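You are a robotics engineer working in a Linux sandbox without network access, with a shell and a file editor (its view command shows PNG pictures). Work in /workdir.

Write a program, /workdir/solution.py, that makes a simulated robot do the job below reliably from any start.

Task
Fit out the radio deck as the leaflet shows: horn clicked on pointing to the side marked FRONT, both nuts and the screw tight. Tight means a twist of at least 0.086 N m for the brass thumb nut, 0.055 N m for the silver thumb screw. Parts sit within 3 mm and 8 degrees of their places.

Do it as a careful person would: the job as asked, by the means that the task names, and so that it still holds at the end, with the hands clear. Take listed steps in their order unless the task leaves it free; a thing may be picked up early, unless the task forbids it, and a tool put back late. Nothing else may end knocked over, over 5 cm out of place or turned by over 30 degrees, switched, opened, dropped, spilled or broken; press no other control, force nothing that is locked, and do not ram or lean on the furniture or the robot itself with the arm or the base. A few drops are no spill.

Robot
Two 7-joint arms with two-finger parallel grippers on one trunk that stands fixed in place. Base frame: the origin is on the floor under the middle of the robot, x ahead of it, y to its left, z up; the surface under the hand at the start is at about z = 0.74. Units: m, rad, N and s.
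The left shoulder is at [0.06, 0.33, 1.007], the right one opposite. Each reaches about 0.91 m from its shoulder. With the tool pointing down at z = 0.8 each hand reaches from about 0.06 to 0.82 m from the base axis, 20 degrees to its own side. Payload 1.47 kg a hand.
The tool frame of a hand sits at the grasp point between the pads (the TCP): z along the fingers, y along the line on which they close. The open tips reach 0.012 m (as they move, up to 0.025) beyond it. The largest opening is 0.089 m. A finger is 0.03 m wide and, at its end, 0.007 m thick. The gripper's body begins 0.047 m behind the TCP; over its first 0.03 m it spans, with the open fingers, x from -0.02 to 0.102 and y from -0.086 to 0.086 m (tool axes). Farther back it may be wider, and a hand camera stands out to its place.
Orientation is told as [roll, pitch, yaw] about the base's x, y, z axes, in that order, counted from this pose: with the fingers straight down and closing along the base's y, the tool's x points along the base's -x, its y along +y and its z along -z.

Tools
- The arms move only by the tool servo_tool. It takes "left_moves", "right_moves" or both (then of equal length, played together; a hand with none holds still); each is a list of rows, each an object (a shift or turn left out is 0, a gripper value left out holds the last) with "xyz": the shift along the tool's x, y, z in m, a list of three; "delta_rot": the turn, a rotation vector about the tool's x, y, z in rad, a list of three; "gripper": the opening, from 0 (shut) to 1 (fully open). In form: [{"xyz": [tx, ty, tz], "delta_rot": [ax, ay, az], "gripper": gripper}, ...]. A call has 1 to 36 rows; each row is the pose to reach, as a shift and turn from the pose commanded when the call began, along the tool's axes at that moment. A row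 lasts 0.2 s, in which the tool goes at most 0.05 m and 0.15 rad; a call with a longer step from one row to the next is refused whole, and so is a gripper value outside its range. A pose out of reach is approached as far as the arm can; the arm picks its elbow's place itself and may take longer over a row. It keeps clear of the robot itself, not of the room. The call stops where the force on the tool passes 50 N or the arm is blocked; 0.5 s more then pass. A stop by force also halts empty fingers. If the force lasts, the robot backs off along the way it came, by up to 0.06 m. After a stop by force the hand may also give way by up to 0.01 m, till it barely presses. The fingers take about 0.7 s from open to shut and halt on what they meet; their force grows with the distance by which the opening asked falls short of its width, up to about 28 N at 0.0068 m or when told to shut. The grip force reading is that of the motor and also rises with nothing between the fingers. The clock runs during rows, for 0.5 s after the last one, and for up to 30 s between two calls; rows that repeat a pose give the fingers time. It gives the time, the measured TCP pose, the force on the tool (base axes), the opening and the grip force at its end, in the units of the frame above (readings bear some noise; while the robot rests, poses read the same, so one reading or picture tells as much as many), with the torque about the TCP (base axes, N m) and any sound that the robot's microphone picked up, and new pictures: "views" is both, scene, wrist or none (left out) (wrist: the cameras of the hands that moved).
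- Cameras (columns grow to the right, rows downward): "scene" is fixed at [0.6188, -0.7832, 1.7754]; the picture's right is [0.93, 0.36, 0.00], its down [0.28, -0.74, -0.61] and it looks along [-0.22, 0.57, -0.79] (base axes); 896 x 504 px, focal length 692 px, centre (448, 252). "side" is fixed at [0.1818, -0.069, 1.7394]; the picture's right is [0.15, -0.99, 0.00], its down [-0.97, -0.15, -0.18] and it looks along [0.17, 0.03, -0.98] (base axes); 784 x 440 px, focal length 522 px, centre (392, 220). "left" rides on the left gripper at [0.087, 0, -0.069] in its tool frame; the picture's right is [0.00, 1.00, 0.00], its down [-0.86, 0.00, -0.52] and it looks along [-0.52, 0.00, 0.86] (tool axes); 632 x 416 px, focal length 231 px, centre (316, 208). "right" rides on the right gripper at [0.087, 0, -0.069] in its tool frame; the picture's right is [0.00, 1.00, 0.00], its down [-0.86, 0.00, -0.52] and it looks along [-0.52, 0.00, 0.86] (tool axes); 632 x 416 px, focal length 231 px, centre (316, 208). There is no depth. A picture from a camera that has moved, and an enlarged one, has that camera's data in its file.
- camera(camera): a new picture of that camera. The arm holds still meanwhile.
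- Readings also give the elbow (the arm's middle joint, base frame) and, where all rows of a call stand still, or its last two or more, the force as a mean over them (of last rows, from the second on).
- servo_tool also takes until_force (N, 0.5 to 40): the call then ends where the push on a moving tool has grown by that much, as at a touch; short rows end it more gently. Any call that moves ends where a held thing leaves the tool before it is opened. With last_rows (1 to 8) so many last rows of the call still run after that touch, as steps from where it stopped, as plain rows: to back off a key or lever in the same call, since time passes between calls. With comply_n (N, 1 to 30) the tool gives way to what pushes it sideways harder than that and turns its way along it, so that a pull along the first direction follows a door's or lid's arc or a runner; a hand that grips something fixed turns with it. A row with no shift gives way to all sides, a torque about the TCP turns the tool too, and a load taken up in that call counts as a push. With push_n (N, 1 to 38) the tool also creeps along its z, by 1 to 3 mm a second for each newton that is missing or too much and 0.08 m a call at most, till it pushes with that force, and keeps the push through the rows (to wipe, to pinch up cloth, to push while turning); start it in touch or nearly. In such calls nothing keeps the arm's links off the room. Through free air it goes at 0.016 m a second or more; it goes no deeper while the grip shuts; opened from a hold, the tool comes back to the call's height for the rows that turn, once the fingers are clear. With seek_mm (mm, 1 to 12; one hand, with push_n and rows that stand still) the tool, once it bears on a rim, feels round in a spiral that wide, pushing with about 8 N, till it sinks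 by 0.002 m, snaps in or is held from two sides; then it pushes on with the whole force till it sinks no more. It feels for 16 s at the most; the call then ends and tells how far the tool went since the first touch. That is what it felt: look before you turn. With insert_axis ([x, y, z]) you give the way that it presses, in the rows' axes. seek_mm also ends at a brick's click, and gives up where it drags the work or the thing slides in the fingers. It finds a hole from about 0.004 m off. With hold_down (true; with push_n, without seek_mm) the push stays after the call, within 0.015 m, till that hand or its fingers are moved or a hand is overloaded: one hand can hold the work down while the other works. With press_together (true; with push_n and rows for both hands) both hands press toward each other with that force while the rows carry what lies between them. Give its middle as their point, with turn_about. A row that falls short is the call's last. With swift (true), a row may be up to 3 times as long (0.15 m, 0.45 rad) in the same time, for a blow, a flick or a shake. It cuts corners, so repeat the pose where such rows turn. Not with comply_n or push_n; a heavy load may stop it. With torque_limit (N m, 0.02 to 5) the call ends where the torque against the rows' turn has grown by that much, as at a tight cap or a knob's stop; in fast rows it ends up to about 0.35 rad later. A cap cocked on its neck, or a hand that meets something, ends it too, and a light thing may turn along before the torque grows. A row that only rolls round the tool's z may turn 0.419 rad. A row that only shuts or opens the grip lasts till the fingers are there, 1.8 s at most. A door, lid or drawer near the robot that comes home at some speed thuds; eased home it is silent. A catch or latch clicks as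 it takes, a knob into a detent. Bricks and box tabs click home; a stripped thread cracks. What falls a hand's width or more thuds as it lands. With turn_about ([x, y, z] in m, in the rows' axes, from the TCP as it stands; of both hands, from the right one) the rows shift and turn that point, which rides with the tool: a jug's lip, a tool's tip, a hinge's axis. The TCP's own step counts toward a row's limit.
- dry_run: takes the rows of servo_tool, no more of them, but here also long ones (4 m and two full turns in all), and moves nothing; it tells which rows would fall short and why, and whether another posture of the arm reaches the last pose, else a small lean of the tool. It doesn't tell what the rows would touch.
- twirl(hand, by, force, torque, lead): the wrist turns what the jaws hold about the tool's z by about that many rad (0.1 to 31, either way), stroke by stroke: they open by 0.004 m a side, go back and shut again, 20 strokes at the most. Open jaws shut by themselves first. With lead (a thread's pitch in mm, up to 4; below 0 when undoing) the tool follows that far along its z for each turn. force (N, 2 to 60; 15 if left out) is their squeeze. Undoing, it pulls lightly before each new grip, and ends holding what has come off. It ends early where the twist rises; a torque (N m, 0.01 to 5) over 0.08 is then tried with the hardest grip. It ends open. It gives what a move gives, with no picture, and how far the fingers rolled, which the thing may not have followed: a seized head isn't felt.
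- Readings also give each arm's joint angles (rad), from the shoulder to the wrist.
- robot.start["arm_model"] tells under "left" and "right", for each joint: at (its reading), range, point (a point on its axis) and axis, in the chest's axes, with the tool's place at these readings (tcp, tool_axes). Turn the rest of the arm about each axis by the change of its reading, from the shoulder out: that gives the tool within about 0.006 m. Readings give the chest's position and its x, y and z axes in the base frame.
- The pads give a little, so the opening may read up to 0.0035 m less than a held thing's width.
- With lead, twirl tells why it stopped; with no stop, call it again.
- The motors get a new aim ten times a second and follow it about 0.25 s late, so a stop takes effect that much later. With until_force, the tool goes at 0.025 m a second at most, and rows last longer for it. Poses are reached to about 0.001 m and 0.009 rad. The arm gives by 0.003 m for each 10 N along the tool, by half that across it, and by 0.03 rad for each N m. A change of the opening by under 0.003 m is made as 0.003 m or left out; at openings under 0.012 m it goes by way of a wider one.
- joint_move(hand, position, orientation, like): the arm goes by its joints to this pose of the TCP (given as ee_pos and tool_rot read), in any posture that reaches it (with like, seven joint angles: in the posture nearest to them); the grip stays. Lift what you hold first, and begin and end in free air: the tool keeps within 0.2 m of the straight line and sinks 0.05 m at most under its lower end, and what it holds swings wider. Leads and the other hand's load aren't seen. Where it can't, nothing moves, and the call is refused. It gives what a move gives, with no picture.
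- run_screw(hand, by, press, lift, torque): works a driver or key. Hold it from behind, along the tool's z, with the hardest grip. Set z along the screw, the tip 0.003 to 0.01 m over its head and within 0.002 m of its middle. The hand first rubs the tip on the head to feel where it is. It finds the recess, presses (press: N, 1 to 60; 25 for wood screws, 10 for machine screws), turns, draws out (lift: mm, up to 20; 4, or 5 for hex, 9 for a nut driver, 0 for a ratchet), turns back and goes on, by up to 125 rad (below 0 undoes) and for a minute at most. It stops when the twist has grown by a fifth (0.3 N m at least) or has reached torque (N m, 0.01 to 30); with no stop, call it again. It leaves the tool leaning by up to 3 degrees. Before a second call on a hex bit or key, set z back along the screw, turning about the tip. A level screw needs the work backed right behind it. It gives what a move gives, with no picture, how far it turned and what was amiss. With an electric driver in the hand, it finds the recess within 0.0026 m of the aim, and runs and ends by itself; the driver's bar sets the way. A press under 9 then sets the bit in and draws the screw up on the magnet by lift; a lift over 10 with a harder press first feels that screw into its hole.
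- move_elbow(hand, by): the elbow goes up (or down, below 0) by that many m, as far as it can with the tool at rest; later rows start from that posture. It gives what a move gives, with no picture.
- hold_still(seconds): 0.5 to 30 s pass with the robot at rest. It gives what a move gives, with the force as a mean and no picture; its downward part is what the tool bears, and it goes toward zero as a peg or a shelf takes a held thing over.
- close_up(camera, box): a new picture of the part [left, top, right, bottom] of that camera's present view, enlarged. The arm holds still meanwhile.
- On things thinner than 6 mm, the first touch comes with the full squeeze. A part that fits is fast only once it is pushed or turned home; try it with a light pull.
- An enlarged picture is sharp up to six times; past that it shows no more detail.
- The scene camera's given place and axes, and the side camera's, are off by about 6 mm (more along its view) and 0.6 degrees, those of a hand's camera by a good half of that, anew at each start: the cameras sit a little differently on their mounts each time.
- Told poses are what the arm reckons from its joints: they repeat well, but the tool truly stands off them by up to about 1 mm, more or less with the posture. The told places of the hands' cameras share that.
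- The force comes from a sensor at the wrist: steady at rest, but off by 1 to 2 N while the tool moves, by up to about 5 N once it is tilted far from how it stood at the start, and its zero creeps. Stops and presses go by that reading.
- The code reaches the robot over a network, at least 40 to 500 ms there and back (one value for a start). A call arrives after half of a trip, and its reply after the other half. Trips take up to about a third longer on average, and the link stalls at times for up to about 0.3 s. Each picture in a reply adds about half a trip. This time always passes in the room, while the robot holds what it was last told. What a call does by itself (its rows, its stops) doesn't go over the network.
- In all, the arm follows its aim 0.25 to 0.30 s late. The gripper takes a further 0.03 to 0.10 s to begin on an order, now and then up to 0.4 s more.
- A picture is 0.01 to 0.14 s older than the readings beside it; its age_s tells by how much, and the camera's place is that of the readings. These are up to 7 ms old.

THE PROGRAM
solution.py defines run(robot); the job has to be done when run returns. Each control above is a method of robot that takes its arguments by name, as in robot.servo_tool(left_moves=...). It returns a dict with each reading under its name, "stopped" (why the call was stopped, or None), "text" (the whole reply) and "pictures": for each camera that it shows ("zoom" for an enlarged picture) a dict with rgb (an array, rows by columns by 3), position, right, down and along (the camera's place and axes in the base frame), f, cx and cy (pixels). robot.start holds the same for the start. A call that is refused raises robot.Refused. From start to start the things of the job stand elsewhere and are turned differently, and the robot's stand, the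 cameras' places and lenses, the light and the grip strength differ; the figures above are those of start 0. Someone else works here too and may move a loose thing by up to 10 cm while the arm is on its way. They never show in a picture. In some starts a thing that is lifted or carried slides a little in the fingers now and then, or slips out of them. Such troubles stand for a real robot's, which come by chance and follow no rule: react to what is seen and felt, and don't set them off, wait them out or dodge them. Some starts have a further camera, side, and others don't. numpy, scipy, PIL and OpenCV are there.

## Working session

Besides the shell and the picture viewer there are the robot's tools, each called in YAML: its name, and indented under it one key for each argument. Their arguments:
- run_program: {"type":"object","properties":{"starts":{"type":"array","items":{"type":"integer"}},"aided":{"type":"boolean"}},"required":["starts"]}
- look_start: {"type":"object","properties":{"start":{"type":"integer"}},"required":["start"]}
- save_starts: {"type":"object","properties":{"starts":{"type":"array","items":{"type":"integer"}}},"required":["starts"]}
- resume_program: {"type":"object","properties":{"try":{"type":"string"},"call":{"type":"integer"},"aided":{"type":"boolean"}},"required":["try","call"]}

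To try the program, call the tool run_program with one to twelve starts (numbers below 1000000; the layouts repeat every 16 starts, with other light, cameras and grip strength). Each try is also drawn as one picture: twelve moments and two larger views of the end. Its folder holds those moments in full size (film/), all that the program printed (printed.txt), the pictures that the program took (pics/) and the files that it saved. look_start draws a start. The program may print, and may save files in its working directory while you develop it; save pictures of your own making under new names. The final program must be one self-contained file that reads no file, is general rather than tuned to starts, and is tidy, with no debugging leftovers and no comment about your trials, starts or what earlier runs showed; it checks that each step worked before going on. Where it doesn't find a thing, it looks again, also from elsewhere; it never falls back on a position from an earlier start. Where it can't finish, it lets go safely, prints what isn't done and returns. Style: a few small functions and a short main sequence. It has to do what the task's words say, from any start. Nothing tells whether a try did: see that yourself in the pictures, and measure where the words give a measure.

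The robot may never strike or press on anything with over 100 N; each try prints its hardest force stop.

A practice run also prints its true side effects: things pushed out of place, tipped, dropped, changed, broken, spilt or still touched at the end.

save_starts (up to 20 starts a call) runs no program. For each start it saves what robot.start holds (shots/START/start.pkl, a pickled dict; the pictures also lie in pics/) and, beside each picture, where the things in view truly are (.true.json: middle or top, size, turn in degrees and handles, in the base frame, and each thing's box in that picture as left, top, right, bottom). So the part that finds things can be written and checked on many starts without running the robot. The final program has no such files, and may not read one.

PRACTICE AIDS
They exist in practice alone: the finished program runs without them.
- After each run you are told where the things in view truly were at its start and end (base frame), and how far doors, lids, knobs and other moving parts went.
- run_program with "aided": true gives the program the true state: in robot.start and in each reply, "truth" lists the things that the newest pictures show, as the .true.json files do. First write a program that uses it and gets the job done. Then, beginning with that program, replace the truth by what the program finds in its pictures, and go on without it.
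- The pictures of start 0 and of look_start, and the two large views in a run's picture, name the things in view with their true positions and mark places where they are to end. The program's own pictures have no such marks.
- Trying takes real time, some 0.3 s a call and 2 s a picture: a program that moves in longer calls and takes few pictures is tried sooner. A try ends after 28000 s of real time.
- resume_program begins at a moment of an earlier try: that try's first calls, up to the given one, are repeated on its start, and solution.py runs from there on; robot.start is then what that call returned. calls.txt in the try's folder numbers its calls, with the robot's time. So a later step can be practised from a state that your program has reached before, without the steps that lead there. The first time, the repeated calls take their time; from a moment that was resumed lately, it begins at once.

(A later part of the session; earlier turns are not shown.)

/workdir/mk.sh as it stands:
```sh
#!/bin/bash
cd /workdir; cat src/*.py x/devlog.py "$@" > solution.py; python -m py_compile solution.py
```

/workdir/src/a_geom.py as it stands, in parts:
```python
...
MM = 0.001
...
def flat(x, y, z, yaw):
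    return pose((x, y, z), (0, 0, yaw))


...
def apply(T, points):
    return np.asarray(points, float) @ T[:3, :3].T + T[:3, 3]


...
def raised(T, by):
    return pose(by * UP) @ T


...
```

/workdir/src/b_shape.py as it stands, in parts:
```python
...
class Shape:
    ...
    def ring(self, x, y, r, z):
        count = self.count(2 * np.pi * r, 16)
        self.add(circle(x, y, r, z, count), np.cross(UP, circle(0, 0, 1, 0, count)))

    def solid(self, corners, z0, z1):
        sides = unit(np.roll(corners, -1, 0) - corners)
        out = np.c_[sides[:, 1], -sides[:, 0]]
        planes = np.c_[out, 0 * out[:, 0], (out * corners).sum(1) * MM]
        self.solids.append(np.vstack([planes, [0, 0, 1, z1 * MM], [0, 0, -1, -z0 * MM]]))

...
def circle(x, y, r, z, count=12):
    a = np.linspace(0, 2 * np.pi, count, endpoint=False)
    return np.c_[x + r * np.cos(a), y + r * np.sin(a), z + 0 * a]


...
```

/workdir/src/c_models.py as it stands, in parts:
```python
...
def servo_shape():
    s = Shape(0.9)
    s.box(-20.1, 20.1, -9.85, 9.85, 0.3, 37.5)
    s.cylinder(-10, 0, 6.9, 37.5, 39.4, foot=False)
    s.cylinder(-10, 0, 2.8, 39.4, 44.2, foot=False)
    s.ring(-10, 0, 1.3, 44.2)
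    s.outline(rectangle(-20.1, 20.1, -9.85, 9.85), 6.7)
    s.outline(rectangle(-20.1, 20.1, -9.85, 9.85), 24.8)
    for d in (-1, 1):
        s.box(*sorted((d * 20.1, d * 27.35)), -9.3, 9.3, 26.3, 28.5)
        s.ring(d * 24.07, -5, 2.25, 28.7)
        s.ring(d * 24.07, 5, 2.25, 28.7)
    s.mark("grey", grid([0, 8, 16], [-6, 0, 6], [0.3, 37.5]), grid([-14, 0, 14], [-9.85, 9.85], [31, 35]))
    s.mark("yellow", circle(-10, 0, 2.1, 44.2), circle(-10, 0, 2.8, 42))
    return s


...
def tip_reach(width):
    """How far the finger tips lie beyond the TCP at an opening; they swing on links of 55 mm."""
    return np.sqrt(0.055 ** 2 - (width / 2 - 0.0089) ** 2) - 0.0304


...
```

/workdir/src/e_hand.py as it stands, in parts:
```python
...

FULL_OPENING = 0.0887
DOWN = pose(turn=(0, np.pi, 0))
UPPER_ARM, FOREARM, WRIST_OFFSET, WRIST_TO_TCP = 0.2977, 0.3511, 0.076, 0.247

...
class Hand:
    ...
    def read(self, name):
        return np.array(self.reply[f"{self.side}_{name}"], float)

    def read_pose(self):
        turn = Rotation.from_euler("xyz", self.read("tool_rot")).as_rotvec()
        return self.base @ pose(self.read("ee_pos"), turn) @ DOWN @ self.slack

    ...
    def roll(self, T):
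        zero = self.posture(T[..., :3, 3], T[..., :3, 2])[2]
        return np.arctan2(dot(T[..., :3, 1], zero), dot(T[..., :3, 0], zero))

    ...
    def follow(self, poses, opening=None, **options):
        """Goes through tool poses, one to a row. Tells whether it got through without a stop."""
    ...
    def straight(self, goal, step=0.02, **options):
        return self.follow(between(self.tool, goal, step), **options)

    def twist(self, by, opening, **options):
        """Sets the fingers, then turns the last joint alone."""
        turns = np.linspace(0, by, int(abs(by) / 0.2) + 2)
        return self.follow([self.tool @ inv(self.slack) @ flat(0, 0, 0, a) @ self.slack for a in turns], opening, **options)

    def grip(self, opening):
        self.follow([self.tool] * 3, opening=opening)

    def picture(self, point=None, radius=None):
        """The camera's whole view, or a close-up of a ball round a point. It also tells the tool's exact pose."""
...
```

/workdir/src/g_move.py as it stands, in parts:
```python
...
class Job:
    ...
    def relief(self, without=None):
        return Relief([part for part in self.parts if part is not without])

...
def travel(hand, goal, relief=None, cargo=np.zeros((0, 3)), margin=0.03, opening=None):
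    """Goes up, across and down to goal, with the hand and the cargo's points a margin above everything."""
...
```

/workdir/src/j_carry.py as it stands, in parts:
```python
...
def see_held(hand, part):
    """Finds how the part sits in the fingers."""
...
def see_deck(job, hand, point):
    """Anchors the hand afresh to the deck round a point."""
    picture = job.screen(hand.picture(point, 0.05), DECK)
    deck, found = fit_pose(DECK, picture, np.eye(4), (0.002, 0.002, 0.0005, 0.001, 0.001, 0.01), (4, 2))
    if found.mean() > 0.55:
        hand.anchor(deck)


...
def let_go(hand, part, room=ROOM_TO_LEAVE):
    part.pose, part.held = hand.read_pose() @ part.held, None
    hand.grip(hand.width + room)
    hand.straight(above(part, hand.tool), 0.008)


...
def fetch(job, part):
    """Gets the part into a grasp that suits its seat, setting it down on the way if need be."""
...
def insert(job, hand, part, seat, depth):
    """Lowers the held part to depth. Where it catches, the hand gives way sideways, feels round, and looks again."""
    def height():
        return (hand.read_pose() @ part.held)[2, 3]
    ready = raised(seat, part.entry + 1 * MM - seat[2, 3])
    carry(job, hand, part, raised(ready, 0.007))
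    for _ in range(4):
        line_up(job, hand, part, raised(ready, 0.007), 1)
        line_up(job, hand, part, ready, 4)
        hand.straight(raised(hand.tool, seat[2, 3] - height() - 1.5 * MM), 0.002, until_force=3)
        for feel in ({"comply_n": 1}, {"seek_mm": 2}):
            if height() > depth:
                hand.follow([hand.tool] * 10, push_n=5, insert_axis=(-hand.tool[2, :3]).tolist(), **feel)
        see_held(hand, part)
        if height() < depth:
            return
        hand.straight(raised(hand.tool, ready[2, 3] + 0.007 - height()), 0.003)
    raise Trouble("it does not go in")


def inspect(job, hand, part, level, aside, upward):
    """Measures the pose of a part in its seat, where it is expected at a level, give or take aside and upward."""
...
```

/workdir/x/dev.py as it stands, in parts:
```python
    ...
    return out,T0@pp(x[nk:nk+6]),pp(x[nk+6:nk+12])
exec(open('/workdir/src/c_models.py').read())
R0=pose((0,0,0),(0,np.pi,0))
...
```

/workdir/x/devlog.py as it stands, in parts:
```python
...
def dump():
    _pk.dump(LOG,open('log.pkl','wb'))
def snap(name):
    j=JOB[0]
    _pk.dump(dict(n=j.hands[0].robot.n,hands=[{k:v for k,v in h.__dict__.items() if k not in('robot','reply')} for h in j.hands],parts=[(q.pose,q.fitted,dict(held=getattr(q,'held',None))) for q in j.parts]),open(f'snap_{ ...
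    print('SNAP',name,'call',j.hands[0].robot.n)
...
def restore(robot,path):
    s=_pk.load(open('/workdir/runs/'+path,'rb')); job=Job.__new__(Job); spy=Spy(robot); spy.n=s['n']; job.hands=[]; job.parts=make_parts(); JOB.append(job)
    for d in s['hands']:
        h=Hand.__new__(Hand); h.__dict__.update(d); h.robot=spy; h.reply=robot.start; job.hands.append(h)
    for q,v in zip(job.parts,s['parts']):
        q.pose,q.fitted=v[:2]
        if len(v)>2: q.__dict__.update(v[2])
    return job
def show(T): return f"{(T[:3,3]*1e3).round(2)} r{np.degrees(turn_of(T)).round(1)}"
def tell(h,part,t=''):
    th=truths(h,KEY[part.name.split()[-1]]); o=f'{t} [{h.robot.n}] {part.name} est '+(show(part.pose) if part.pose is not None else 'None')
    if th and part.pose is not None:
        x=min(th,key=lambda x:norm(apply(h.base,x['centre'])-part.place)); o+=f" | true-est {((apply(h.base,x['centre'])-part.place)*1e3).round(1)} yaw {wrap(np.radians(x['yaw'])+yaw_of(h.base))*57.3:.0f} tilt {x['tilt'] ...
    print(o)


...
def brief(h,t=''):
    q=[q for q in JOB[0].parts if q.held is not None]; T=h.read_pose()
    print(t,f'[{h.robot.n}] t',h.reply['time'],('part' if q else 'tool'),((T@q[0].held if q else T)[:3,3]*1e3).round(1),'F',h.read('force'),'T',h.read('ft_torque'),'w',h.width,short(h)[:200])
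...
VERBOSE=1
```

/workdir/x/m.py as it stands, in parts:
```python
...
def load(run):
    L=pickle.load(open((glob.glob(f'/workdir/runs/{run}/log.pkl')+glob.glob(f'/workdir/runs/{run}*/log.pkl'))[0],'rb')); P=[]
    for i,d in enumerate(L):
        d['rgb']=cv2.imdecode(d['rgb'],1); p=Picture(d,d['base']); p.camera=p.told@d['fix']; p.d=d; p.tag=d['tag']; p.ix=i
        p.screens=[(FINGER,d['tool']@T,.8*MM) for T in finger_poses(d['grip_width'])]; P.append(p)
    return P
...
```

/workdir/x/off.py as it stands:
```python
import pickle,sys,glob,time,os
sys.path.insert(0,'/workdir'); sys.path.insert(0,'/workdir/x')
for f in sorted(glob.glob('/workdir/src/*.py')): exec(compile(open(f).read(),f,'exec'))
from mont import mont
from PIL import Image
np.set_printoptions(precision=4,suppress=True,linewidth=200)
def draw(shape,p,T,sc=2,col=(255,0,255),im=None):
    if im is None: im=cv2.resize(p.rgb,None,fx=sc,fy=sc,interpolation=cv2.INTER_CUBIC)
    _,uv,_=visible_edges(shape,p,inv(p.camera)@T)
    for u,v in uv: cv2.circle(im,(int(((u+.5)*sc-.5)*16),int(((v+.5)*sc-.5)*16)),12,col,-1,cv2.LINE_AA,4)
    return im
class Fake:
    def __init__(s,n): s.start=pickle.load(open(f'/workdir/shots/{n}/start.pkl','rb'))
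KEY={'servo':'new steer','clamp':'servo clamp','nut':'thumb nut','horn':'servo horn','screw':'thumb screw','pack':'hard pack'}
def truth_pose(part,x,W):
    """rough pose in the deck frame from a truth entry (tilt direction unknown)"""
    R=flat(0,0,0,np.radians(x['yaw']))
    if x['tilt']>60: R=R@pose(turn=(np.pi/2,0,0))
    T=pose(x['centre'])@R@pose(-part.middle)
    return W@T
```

View /workdir/v/a.png

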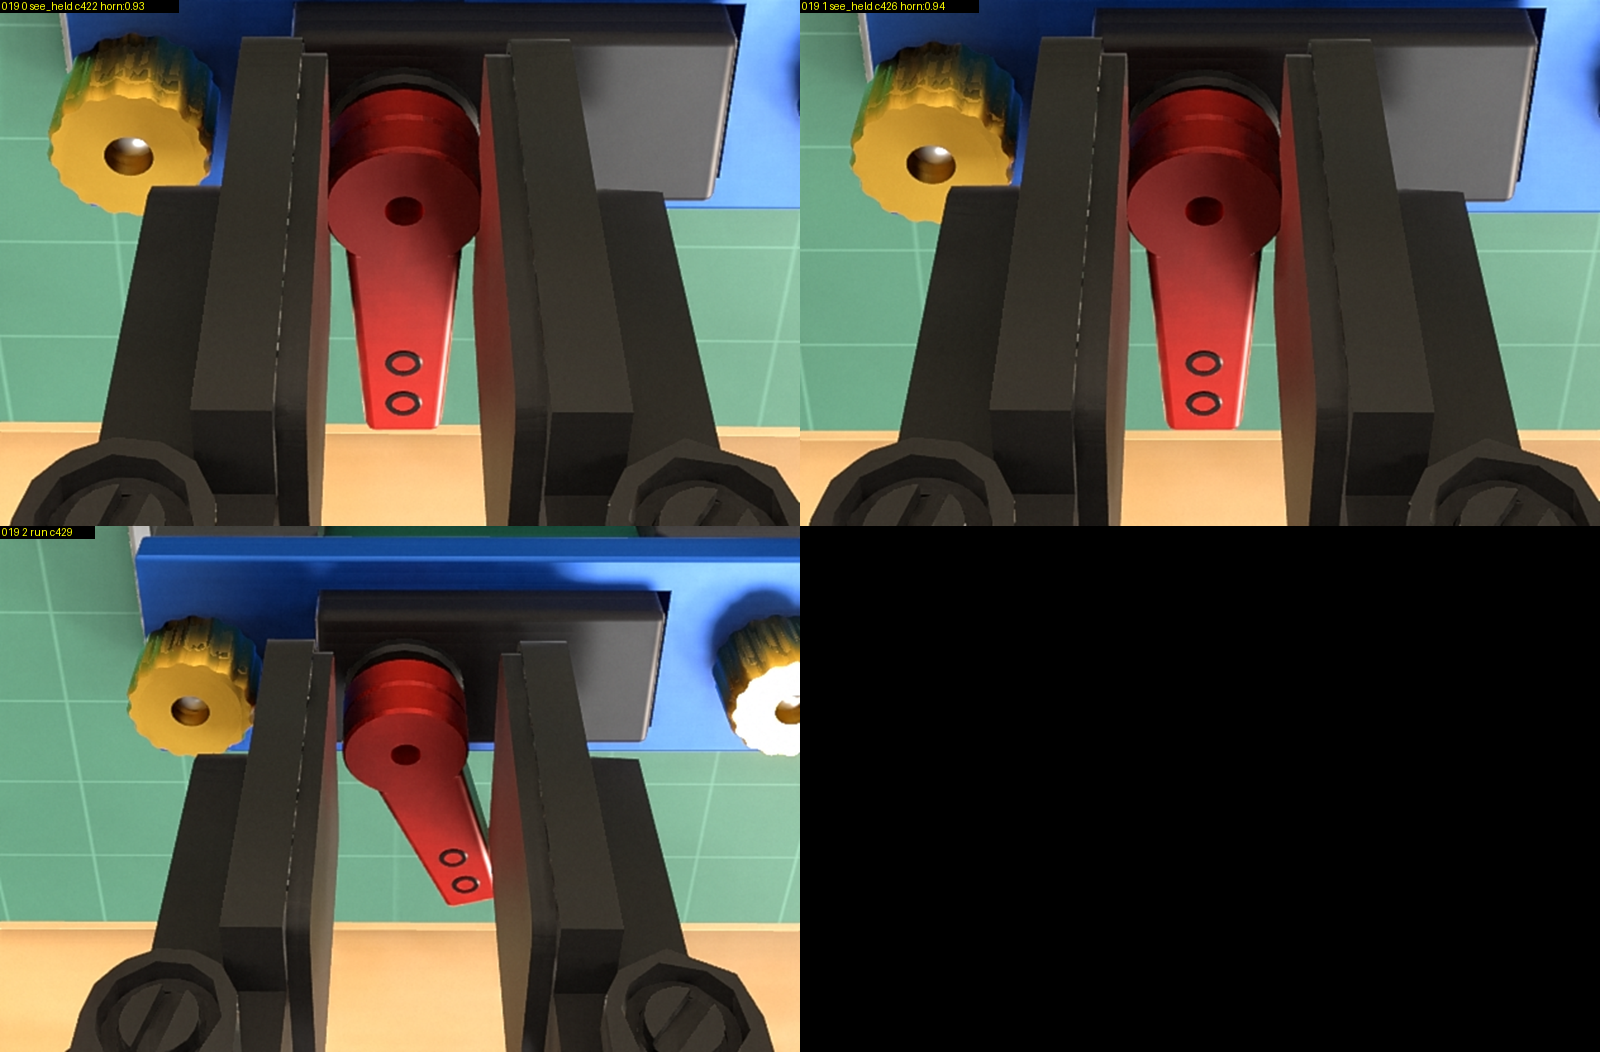

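```bash
cd /workdir; python - <<'EOF'
import pickle,numpy as np
np.set_printoptions(precision=4,suppress=True,linewidth=200)
for r in ('018','019'):
    L=pickle.load(open(f'runs/{r}_start0/log.pkl','rb'))
    for d in L[-4:]: print(r,d['tag'],d['call'],d['tool'][:3,3]*1e3,d['grip_width'],np.array(d['position']))
EOF
tail -8 runs/019_start0/calls.txt; grep -h "push_n" runs/01[1-6]*/printed.txt | cut -c1-150 | tail -30
```

```text
018 see_held 403 [-58.0386  -0.8527  84.5354] 0.014 [0.5437 0.0074 0.9056]
018 see_held 409 [-58.5413  -0.0528  84.2992] 0.014 [0.5443 0.0095 0.9056]
018 see_deck 412 [-56.5053  -2.6582  90.3706] 0.018 [0.5425 0.0071 0.9107]
018 inspect 413 [-55.9336  -3.7099  90.0167] 0.018 [0.5419 0.007  0.9105]
019 see_held 422 [-58.4625   0.2183  84.15  ] 0.014 [0.5442 0.0092 0.9059]
019 see_held 426 [-58.9234   1.2001  84.1407] 0.014 [0.545  0.01   0.9061]
019 run 429 [-57.2774  -2.6576  84.2585] 0.018 [0.542  0.0082 0.9052]
422 810.9 s close_up
423 813.3 s servo_tool
424 815.5 s servo_tool
425 817.7 s servo_tool
426 817.8 s close_up
427 820.6 s servo_tool
428 821.8 s servo_tool
429 821.9 s close_up
    push_n,comply_n [119] t 198.4 part [-49.2   0.1  17.6] F [ 0.6 -0.1  3.8] T [-0.12  0.01  0.03] w 0.02 
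    push_n,comply_n [150] t 238.7 part [-48.4  -0.4  54.4] F [-0.6 -0.2  5. ] T [-0.02  0.08 -0.03] w 0.03 
    push_n,seek_mm [151] t 244.3 part [-49.2  -0.5  45.1] F [ 0.1 -0.5  0.7] T [ 0.02  0.03 -0.01] w 0.03 the left tool went since the first touch: [-
```

View /workdir/runs/019_start0/film.png

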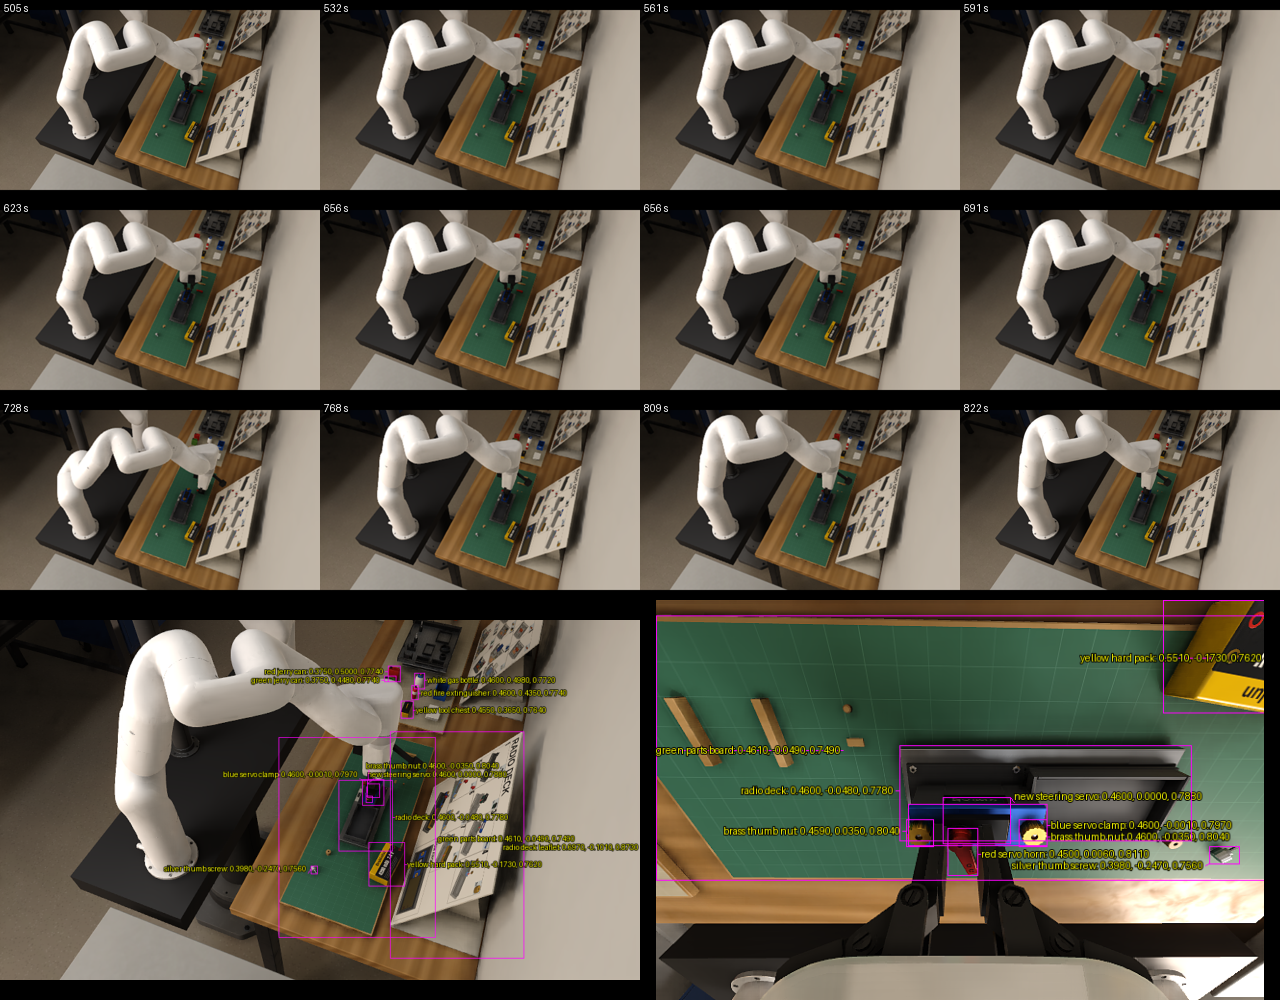

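```bash
cd /workdir; cat > x/e7.py <<'EOF'
def run(robot):
    job=restore(robot,'018_start0/snap_nuts.pkl'); hand=job.hands[1]
    try:
        for x,y,yaw,w in [(-58,0,np.pi/2,14),(-58,0,np.pi/2,20),(-58,0,0,16),(-44,0,np.pi/2,0)]:
            Ts=[flat(x*MM,y*MM,.07+tip_reach(w*MM),yaw+k)@DOWN for k in (0,np.pi)]
            T=min(Ts,key=lambda T:abs(hand.roll(T)))
            travel(hand,T,job.relief(),margin=.005,opening=w*MM)
            see_deck(job,hand,np.array([-.058,0,.055]))
            hand.straight(T); brief(hand,f'probe {x},{y},{yaw:.1f},{w}')
            hand.straight(raised(T,-.022),.002,until_force=3)
            hand.follow([hand.tool]*8,push_n=10); print('   tips',(hand.read_pose()[2,3]-tip_reach(hand.width))*1e3)
            hand.picture(np.array([-.058,0,.055]),.03)
            hand.straight(raised(hand.tool,.025),.005); brief(hand,'up 25')
    finally: dump()
EOF
./mk.sh x/e7.py
```

```text
(no output)
```

resume_program:
  try: "018_start0"
  call: 360
  aided: true

```text
start 0: the program ran to its end; ended at 769 s after 36 calls; force stops 0; side effects: none; picture: runs/020_start0/film.png
truly, at the start (base frame, m): new steering servo middle [0.325, -0.147, 0.766], turned -177.0 degrees; blue servo clamp middle [0.505, 0.166, 0.76], turned -90.0 degrees; yellow hard pack middle [0.55, -0.174, 0.762], turned 82.0 degrees; brass thumb nut middle [0.415, 0.22, 0.754], turned -90.0 degrees; brass thumb nut middle [0.414, 0.149, 0.754], turned 91.0 degrees; red servo horn middle [0.511, 0.085, 0.754], turned -90.0 degrees; silver thumb screw middle [0.398, -0.248, 0.756], turned 48.0 degrees; radio deck middle [0.46, -0.05, 0.778], turned -90.0 degrees; green parts board middle [0.46, -0.05, 0.749], turned -90.0 degrees;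 yellow tool chest middle [0.455, 0.365, 0.764], turned -90.0 degrees; radio deck leaflet middle [0.697, -0.101, 0.873], turned -90.0 degrees; beige tent roll middle [0.362, 0.37, 0.761], turned -90.0 degrees; white cool box lid middle [0.535, 0.38, 0.757], turned -90.0 degrees; red fire extinguisher middle [0.46, 0.435, 0.774], turned -90.0 degrees; green jerry can middle [0.375, 0.448, 0.774], turned -90.0 degrees
truly, at the end (base frame, m): new steering servo middle [0.459, 0.0, 0.788], turned -90.0 degrees; blue servo clamp middle [0.46, -0.001, 0.797], turned -90.0 degrees; yellow hard pack middle [0.551, -0.174, 0.762], turned 82.0 degrees; brass thumb nut middle [0.46, -0.036, 0.804], turned -108.0 degrees; brass thumb nut middle [0.459, 0.034, 0.804], turned 92.0 degrees; red servo horn middle [0.512, 0.085, 0.754], turned -90.0 degrees; silver thumb screw middle [0.398, -0.248, 0.756], turned 48.0 degrees; radio deck middle [0.46, -0.049, 0.778], turned -89.0 degrees; green parts board middle [0.461, -0.049, 0.749], turned -90.0 degrees; radio deck leaflet middle [0.697, -0.101, 0.873], turned -90.0 degrees; red jerry can middle [0.375, 0.5, 0.774], turned -90.0 degrees; green jerry can middle [0.375, 0.448, 0.774], turned -90.0 degrees; white gas bottle middle [0.46, 0.498, 0.772], turned -90.0 degrees; red fire extinguisher middle [0.46, 0.435, 0.774], turned -90.0 degrees; beige tent roll middle [0.362, 0.37, 0.761], turned -90.0 degrees; yellow tool chest middle [0.455, 0.365, 0.764], turned -90.0 degrees
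probe -58,0,1.6,14 [365] t 723.7 tool [-58.6   0.9  94.3] F [ 0.1  0.4 -0.1] T [-0.05  0.03 -0.04] w 0.0135 
    until_force [366] t 725.6 tool [-58.5   0.6  84.5] F [0.4 0.2 0.7] T [-0.05  0.06 -0.03] w 0.0135 stopped in row 7 (right hand): touch
    push_n [367] t 727.9 tool [-59.    0.8  84.3] F [-3.1 -2.7  9.4] T [-0.23  0.15 -0.06] w 0.0145 
   tips 59.77046746268037
up 25 [369] t 729.6 tool [-58.6   0.5 104.5] F [ 0.3  0.3 -0.2] T [-0.05  0.06 -0.05] w 0.0135 
probe -58,0,1.6,20 [374] t 734.1 tool [-59.    0.9  94.5] F [0.4 0.5 0.1] T [-0.07  0.07 -0.04] w 0.0195 
    until_force [375] t 736.1 tool [-59.2   0.7  84.7] F [0.4 0.5 0.6] T [-0.09  0.07 -0.03] w 0.0195 stopped in row 7 (right hand): touch
    push_n [376] t 738.3 tool [-59.9   1.4  84.5] F [-1.7 -2.2 10. ] T [-0.24  0.16 -0.07] w 0.0205 
   tips 59.90009819680297
up 25 [378] t 740.1 tool [-58.9   0.9 103.8] F [0.3 0.4 0. ] T [-0.06  0.06 -0.04] w 0.0195 
probe -58,0,0.0,16 [383] t 747.8 tool [-58.7   0.4  94.9] F [0.5 0.1 0.1] T [-0.02  0.08 -0.03] w 0.0155 
    until_force [384] t 750.4 tool [-58.8   0.2  78.4] F [0.3 0.5 0.4] T [-0.09  0.07 -0.03] w 0.0155 stopped in row 10 (right hand): touch
    push_n [385] t 752.6 tool [-59.3   0.9  77.8] F [-2.  -2.5 10.8] T [-0.16  0.16 -0.04] w 0.016 
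   tips 53.240082317604006
up 25 [387] t 754.4 tool [-58.9   0.5  97.7] F [ 0.3  0.4 -0.1] T [-0.06  0.05 -0.05] w 0.0155 
probe -44,0,1.6,0 [392] t 762.8 tool [-45.7   0.5  93.8] F [0.3 0.4 0.2] T [-0.06  0.05 -0.04] w 0.0 
    until_force [393] t 764.9 tool [-45.9   0.6  83.7] F [0.  0.2 0.7] T [-0.05  0.03 -0.05] w 0.0 stopped in row 7 (right hand): touch
    push_n [394] t 767.1 tool [-46.2   1.2  83.6] F [-2.7 -1.6 10.2] T [-0.05  0.13 -0.02] w 0.0 
   tips 59.68969796137054
up 25 [396] t 768.8 tool [-45.3   0.9 102.7] F [-0.1  0.4  0. ] T [-0.06  0.   -0.05] w 0.0
```

```bash
cd /workdir; cat > x/e7.py <<'EOF'
def run(robot):
    global VERBOSE; VERBOSE=0
    job=restore(robot,'018_start0/snap_nuts.pkl'); hand=job.hands[1]
    try:
        last=None
        for x,y,yaw,w in [(-41,0,1,0),(-38,0,1,0),(-35,0,1,0),(-32,0,1,0),(-29,0,1,0),(-68.5,0,1,0),(-58,0,1,0),(-58,0,1,9),(-62,0,1,14),
                          (-38,0,0,12),(-38,0,0,8),(-38,0,0,4),(-38,0,0,0),(-55,11.5,0,0),(-55,-11.5,0,0),(-55,13.5,0,0),(-55,-13.5,0,0)]:
            Ts=[flat(x*MM,y*MM,.066+tip_reach(w*MM),yaw*np.pi/2+k)@DOWN for k in (0,np.pi)]
            T=min(Ts,key=lambda T:abs(hand.roll(T)))
            if yaw!=last:
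                travel(hand,T,job.relief(),margin=.005,opening=.014)
                see_deck(job,hand,np.array([-.058,0,.055])); last=yaw
            hand.straight(T,opening=w*MM); hand.grip(w*MM)
            t0=hand.read('ft_torque'); f0=hand.read('force')
            hand.straight(raised(T,-.016),.002,until_force=3); P=hand.read_pose()
            print((x,y,yaw,w),'at',(P[:2,3]*1e3).round(1),'w',hand.width,'tips %.1f'%((P[2,3]-tip_reach(hand.width))*1e3),hand.read('force')-f0,hand.read('ft_torque')-t0)
            hand.straight(T,.005)
    finally: dump()
EOF
./mk.sh x/e7.py
```

```text
(no output)
```

resume_program:
  try: "018_start0"
  call: 360
  aided: true

```text
start 0: the program ran to its end; ended at 823 s after 76 calls; force stops 0; side effects: none; picture: runs/021_start0/film.png
truly, at the start (base frame, m): new steering servo middle [0.325, -0.147, 0.766], turned -177.0 degrees; blue servo clamp middle [0.505, 0.166, 0.76], turned -90.0 degrees; yellow hard pack middle [0.55, -0.174, 0.762], turned 82.0 degrees; brass thumb nut middle [0.415, 0.22, 0.754], turned -90.0 degrees; brass thumb nut middle [0.414, 0.149, 0.754], turned 91.0 degrees; red servo horn middle [0.511, 0.085, 0.754], turned -90.0 degrees; silver thumb screw middle [0.398, -0.248, 0.756], turned 48.0 degrees; radio deck middle [0.46, -0.05, 0.778], turned -90.0 degrees; green parts board middle [0.46, -0.05, 0.749], turned -90.0 degrees; yellow tool chest middle [0.455, 0.365, 0.764], turned -90.0 degrees; radio deck leaflet middle [0.697, -0.101, 0.873], turned -90.0 degrees; beige tent roll middle [0.362, 0.37, 0.761], turned -90.0 degrees; white cool box lid middle [0.535, 0.38, 0.757], turned -90.0 degrees; red fire extinguisher middle [0.46, 0.435, 0.774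], turned -90.0 degrees; green jerry can middle [0.375, 0.448, 0.774], turned -90.0 degrees
truly, at the end (base frame, m): new steering servo middle [0.459, -0.001, 0.788], turned -90.0 degrees; blue servo clamp middle [0.459, -0.001, 0.797], turned -90.0 degrees; yellow hard pack middle [0.551, -0.174, 0.762], turned 82.0 degrees; brass thumb nut middle [0.46, -0.036, 0.804], turned -108.0 degrees; brass thumb nut middle [0.459, 0.034, 0.804], turned 92.0 degrees; red servo horn middle [0.512, 0.085, 0.754], turned -90.0 degrees; silver thumb screw middle [0.398, -0.248, 0.756], turned 48.0 degrees; radio deck middle [0.46, -0.049, 0.778], turned -89.0 degrees; green parts board middle [0.461, -0.05, 0.749], turned -90.0 degrees; red jerry can middle [0.375, 0.5, 0.774], turned -90.0 degrees; green jerry can middle [0.375, 0.448, 0.774], turned -90.0 degrees; radio deck leaflet middle [0.697, -0.101, 0.873], turned -90.0 degrees; white gas bottle middle [0.46, 0.498, 0.772], turned -90.0 degrees; red fire extinguisher middle [0.46, 0.435, 0.774], turned -90.0 degrees; beige tent roll middle [0.362, 0.37, 0.761], turned -90.0 degrees; yellow tool chest middle [0.455, 0.365, 0.764], turned -90.0 degrees
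(-41, 0, 1, 0) at [-42.    1.4] w 0.0 tips 59.8 [-0.1  0.1  1. ] [-0.02 -0.01  0.  ]
(-38, 0, 1, 0) at [-37.5  -0.3] w 0.0 tips 53.8 [-0.2  0.1  0.8] [-0.01 -0.01  0.  ]
(-35, 0, 1, 0) at [-35.4   0. ] w 0.0 tips 53.9 [-0.1 -0.3  0.3] [0.02 0.   0.01]
(-32, 0, 1, 0) at [-32.1   0.2] w 0.0 tips 53.8 [-0.4 -0.1  1. ] [ 0.01 -0.03 -0.01]
(-29, 0, 1, 0) at [-28.6   0.1] w 0.0 tips 54.0 [0.  0.  0.6] [ 0.01 -0.01  0.02]
(-68.5, 0, 1, 0) at [-68.9  -0.2] w 0.0 tips 55.8 [-0.1 -0.2  1. ] [ 0.03 -0.01 -0.01]
(-58, 0, 1, 0) at [-58.1   0.3] w 0.0 tips 55.7 [-0.2 -0.3  0.4] [ 0.04 -0.01  0.  ]
(-58, 0, 1, 9) at [-58.3  -0.1] w 0.01 tips 60.0 [0.  0.2 0.7] [-0.04  0.    0.01]
(-62, 0, 1, 14) at [-61.3  -0. ] w 0.014 tips 60.2 [0.  0.  0.8] [ 0.   -0.01 -0.01]
(-38, 0, 0, 12) at [-38.9   0.8] w 0.0107 tips 54.0 [-0.4 -0.2  0.6] [ 0.   -0.02  0.02]
(-38, 0, 0, 8) at [-37.9   0. ] w 0.0075 tips 53.9 [0.1 0.3 0.5] [-0.06  0.01 -0.01]
(-38, 0, 0, 4) at [-37.9   0.2] w 0.0032 tips 59.5 [0.3 0.1 0.4] [-0.02  0.04  0.  ]
(-38, 0, 0, 0) at [-37.9  -0.6] w 0.0 tips 59.4 [0.2 0.2 0.7] [-0.05  0.03  0.01]
(-55, 11.5, 0, 0) at [-55.   11.8] w 0.0 tips 55.4 [ 0.  -0.4  1.3] [0.03 0.03 0.01]
(-55, -11.5, 0, 0) at [-55.  -11.4] w 0.0 tips 55.2 [0.1 0.2 0.7] [-0.02  0.01  0.01]
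(-55, 13.5, 0, 0) at [-54.8  13.4] w 0.0 tips 53.7 [ 0.1 -0.2  0.5] [0.02 0.01 0.01]
(-55, -13.5, 0, 0) at [-55.3 -13.3] w 0.0 tips 53.7 [-0.3 -0.3  0.6] [ 0.01 -0.02  0.01]
```

```bash
cd /workdir; python - <<'EOF'
import re
p='src/c_models.py'; s=open(p).read()
s=s.replace("""    s.ring(-10, 0, 1.3, 44.2)
""","""    s.ring(-10, 0, 1.3, 44.2)
    s.solid(circle(0, 0, 3.2, 0)[:, :2], 37.5, 44.2)  # the fingers must keep out of here
""")
open(p,'w').write(s)
p='src/e_hand.py'; s=open(p).read()
s=s.replace("""    def twist(self, by""","""    def press(self, force, rows=10, **feel):
        \"\"\"Pushes straight down with a force, then takes the strain off the arm again.\"\"\"
        if self.follow([self.tool] * rows, push_n=force, insert_axis=(-self.tool[2, :3]).tolist(), **feel):
            text = self.reply["text"]
            self.follow([raised(self.tool, GIVE * force)] * 2)
            self.tool = self.read_pose()
            return text
        return self.reply["text"]

    def twist(self, by""")
s=s.replace("FULL_OPENING = 0.0887\n","FULL_OPENING = 0.0887\nGIVE = 0.0005  # m for each N of push\n")
open(p,'w').write(s)
p='src/j_carry.py'; s=open(p).read()
s=s.replace("hand.follow([hand.tool] * 10, push_n=5, insert_axis=(-hand.tool[2, :3]).tolist(), **feel)","hand.press(5, **feel)")
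open(p,'w').write(s)
EOF
cat > x/e7.py <<'EOF'
def run(robot):
    job=restore(robot,'018_start0/snap_nuts.pkl'); hand=job.hands[1]
    try:
        servo=job.parts[0]
        for p in job.parts[4:6]: p.seat[:2,3]=apply(servo.pose,(-.01,0,.044))[:2]
        part=job.parts[4]
        hand,goal=fetch(job,part); print(part.name,hand.side,'held',show(part.held),hand.width)
        insert(job,hand,part,goal,.0592); tell(hand,part,'in'); snap('in_horn')
        for f in (6,10,14,18,24,30):
            text=hand.press(f,comply_n=2); brief(hand,'eased')
            if 'click' in text: print(text); break
        see_held(hand,part); tell(hand,part,'pushed'); let_go(hand,part); brief(hand); inspect(job,hand,part,.0553,.0003,.003); tell(hand,part,'inspect'); snap('horn')
    finally: dump()
EOF
./mk.sh x/e7.py
```

```text
(no output)
```

resume_program:
  try: "018_start0"
  call: 360
  aided: true

```text
start 0: the program crashed; ended at 788 s after 50 calls; force stops 0; side effects: none; picture: runs/022_start0/film.png
truly, at the start (base frame, m): new steering servo middle [0.325, -0.147, 0.766], turned -177.0 degrees; blue servo clamp middle [0.505, 0.166, 0.76], turned -90.0 degrees; yellow hard pack middle [0.55, -0.174, 0.762], turned 82.0 degrees; brass thumb nut middle [0.415, 0.22, 0.754], turned -90.0 degrees; brass thumb nut middle [0.414, 0.149, 0.754], turned 91.0 degrees; red servo horn middle [0.511, 0.085, 0.754], turned -90.0 degrees; silver thumb screw middle [0.398, -0.248, 0.756], turned 48.0 degrees; radio deck middle [0.46, -0.05, 0.778], turned -90.0 degrees; green parts board middle [0.46, -0.05, 0.749], turned -90.0 degrees; yellow tool chest middle [0.455, 0.365, 0.764], turned -90.0 degrees; radio deck leaflet middle [0.697, -0.101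, 0.873], turned -90.0 degrees; beige tent roll middle [0.362, 0.37, 0.761], turned -90.0 degrees; white cool box lid middle [0.535, 0.38, 0.757], turned -90.0 degrees; red fire extinguisher middle [0.46, 0.435, 0.774], turned -90.0 degrees; green jerry can middle [0.375, 0.448, 0.774], turned -90.0 degrees
truly, at the end (base frame, m): new steering servo middle [0.459, -0.001, 0.788], turned -90.0 degrees; blue servo clamp middle [0.459, -0.001, 0.797], turned -90.0 degrees; yellow hard pack middle [0.551, -0.173, 0.762], turned 82.0 degrees; brass thumb nut middle [0.46, -0.036, 0.804], turned -108.0 degrees; brass thumb nut middle [0.459, 0.034, 0.804], turned 92.0 degrees; red servo horn middle [0.403, 0.012, 0.754], turned -155.0 degrees; silver thumb screw middle [0.398, -0.248, 0.756], turned 48.0 degrees; radio deck middle [0.46, -0.049, 0.778], turned -89.0 degrees; green parts board middle [0.461, -0.049, 0.749], turned -90.0 degrees; red jerry can middle [0.375, 0.5, 0.774], turned -90.0 degrees; green jerry can middle [0.375, 0.448, 0.774], turned -90.0 degrees; radio deck leaflet middle [0.697, -0.101, 0.873], turned -90.0 degrees; white gas bottle middle [0.46, 0.498, 0.772], turned -90.0 degrees; red fire extinguisher middle [0.46, 0.435, 0.774], turned -90.0 degrees; beige tent roll middle [0.362, 0.37, 0.761], turned -90.0 degrees; yellow tool chest middle [0.455, 0.365, 0.764], turned -90.0 degrees
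2.9 part [-59.6   1.1  60.8] F [-0.3 -0.6  4.7] T [-0.13  0.01 -0.05] w 0.036 
    push_n,seek_mm [391] t 760.8 part [-60.7  -0.4  58.4] F [ 0.3 -2.4  4.2] T [-0.08 -0.02 -0.07] w 0.036 the right tool went since the first touch: [-0.0004, 0.0022, -0.0027]
in [393] horn est [-59.22  -0.79  58.68] r[-0.  -6.7  1.5] | true-est [-0.4 -0.  -0.4] yaw 1 tilt 7
SNAP in_horn call 393
    push_n,comply_n [394] t 764.6 part [-60.3  -0.3  58.2] F [ 0.7 -1.7  5.7] T [-0.07 -0.03 -0.07] w 0.036 
eased [395] t 765.6 part [-60.2  -0.9  59. ] F [3.  0.7 1.6] T [-0.04  0.03 -0.04] w 0.036 
    push_n,comply_n [396] t 768.2 part [-60.2  -0.1  58.2] F [-1.  -1.8 11.1] T [-0.02 -0.04 -0.07] w 0.036 
eased [397] t 769.2 part [-60.2  -0.4  58.7] F [2.  1.4 2.9] T [ 0.03  0.   -0.02] w 0.036 
    push_n,comply_n [398] t 771.9 part [-60.1  -0.   57.6] F [ 0.5  0.1 12.8] T [-0.01 -0.08 -0.04] w 0.036 
eased [399] t 772.9 part [-60.1  -1.   58.7] F [3.6 3.4 2.5] T [ 0.09 -0.02 -0.02] w 0.036 
    push_n,comply_n [400] t 775.5 part [-60.7  -0.1  53.1] F [-1.3 -1.4 18.1] T [-0.09 -0.12 -0.09] w 0.0365 
eased [401] t 776.5 part [-60.5  -0.5  53.8] F [2.9 3.3 4.1] T [ 0.03 -0.05  0.  ] w 0.0365 
    push_n,comply_n [402] t 779.2 part [-60.9   0.4  52.7] F [-1.2 -1.3 23.4] T [-0.13 -0.2  -0.04] w 0.036 
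eased [403] t 780.2 part [-60.7  -0.3  53.4] F [5.8 5.7 4.2] T [ 0.08 -0.04  0.06] w 0.036 
    push_n,comply_n [404] t 782.8 part [-60.7   0.7  52. ] F [-2.1  0.  30.5] T [-0.06 -0.33 -0.09] w 0.036 
eased [405] t 783.9 part [-60.   -0.1  53. ] F [8.1 8.9 3.8] T [ 0.13 -0.14  0.1 ] w 0.036 
pushed [406] horn est [-54.89  -0.31  54.19] r[ 3.3 -7.2 -0.7] | true-est [-4.3  0.7  2.8] yaw -1 tilt 5
 [408] t 787.3 tool [-56.  -17.8  97.4] F [ 0.1  0.3 -0.2] T [-0.04  0.02 -0.05] w 0.0408 
Traceback (most recent call last):
  File "solution.py", line 1381, in run
    see_held(hand,part); tell(hand,part,'pushed'); let_go(hand,part); brief(hand); inspect(job,hand,part,.0553,.0003,.003); tell(hand,part,'inspect'); snap('horn')
                                                                                   ~~~~~~~^^^^^^^^^^^^^^^^^^^^^^^^^^^^^^^^
  File "solution.py", line 1259, in inspect
    raise Trouble("it is not seen in its seat")
<run_path>.Trouble: it is not seen in its seat
```

```bash
cd /workdir; head -12 runs/022_start0/printed.txt | cut -c1-260; python x/m.py 022 list; python x/m.py 022 0,1,2,4,6,8,10,11,12,13,14,15 3 640
```

```text
    until_force [366] t 724.7 tool [-135.4   53.4   25. ] F [0.4 0.4 0.2] T [-0.05  0.07 -0.03] w 0.0455 
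horn right held [-0.86 11.01 25.51] r[  0.5 179.8   0.2] 0.036
    until_force [388] t 740.3 part [-59.2   1.   60.9] F [0.5 0.3 0.1] T [-0.06  0.1  -0.03] w 0.036 stopped in row 3 (right hand): touch
    push_n,comply_n [389] t 742.9 part [-59.6   1.1  60.8] F [-0.3 -0.6  4.7] T [-0.13  0.01 -0.05] w 0.036 
    push_n,seek_mm [391] t 760.8 part [-60.7  -0.4  58.4] F [ 0.3 -2.4  4.2] T [-0.08 -0.02 -0.07] w 0.036 the right tool went since the first touch: [-0.0004, 0.0022, -0.0027]
in [393] horn est [-59.22  -0.79  58.68] r[-0.  -6.7  1.5] | true-est [-0.4 -0.  -0.4] yaw 1 tilt 7
SNAP in_horn call 393
    push_n,comply_n [394] t 764.6 part [-60.3  -0.3  58.2] F [ 0.7 -1.7  5.7] T [-0.07 -0.03 -0.07] w 0.036 
eased [395] t 765.6 part [-60.2  -0.9  59. ] F [3.  0.7 1.6] T [-0.04  0.03 -0.04] w 0.036 
    push_n,comply_n [396] t 768.2 part [-60.2  -0.1  58.2] F [-1.  -1.8 11.1] T [-0.02 -0.04 -0.07] w 0.036 
eased [397] t 769.2 part [-60.2  -0.4  58.7] F [2.  1.4 2.9] T [ 0.03  0.   -0.02] w 0.036 
    push_n,comply_n [398] t 771.9 part [-60.1  -0.   57.6] F [ 0.5  0.1 12.8] T [-0.01 -0.08 -0.04] w 0.036 
0:recognise 1:see_held 2:see_held 3:see_deck 4:see_held 5:see_deck 6:see_held 7:see_deck 8:see_held 9:see_deck 10:see_held 11:see_deck 12:see_held 13:see_held 14:see_deck 15:inspect
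```

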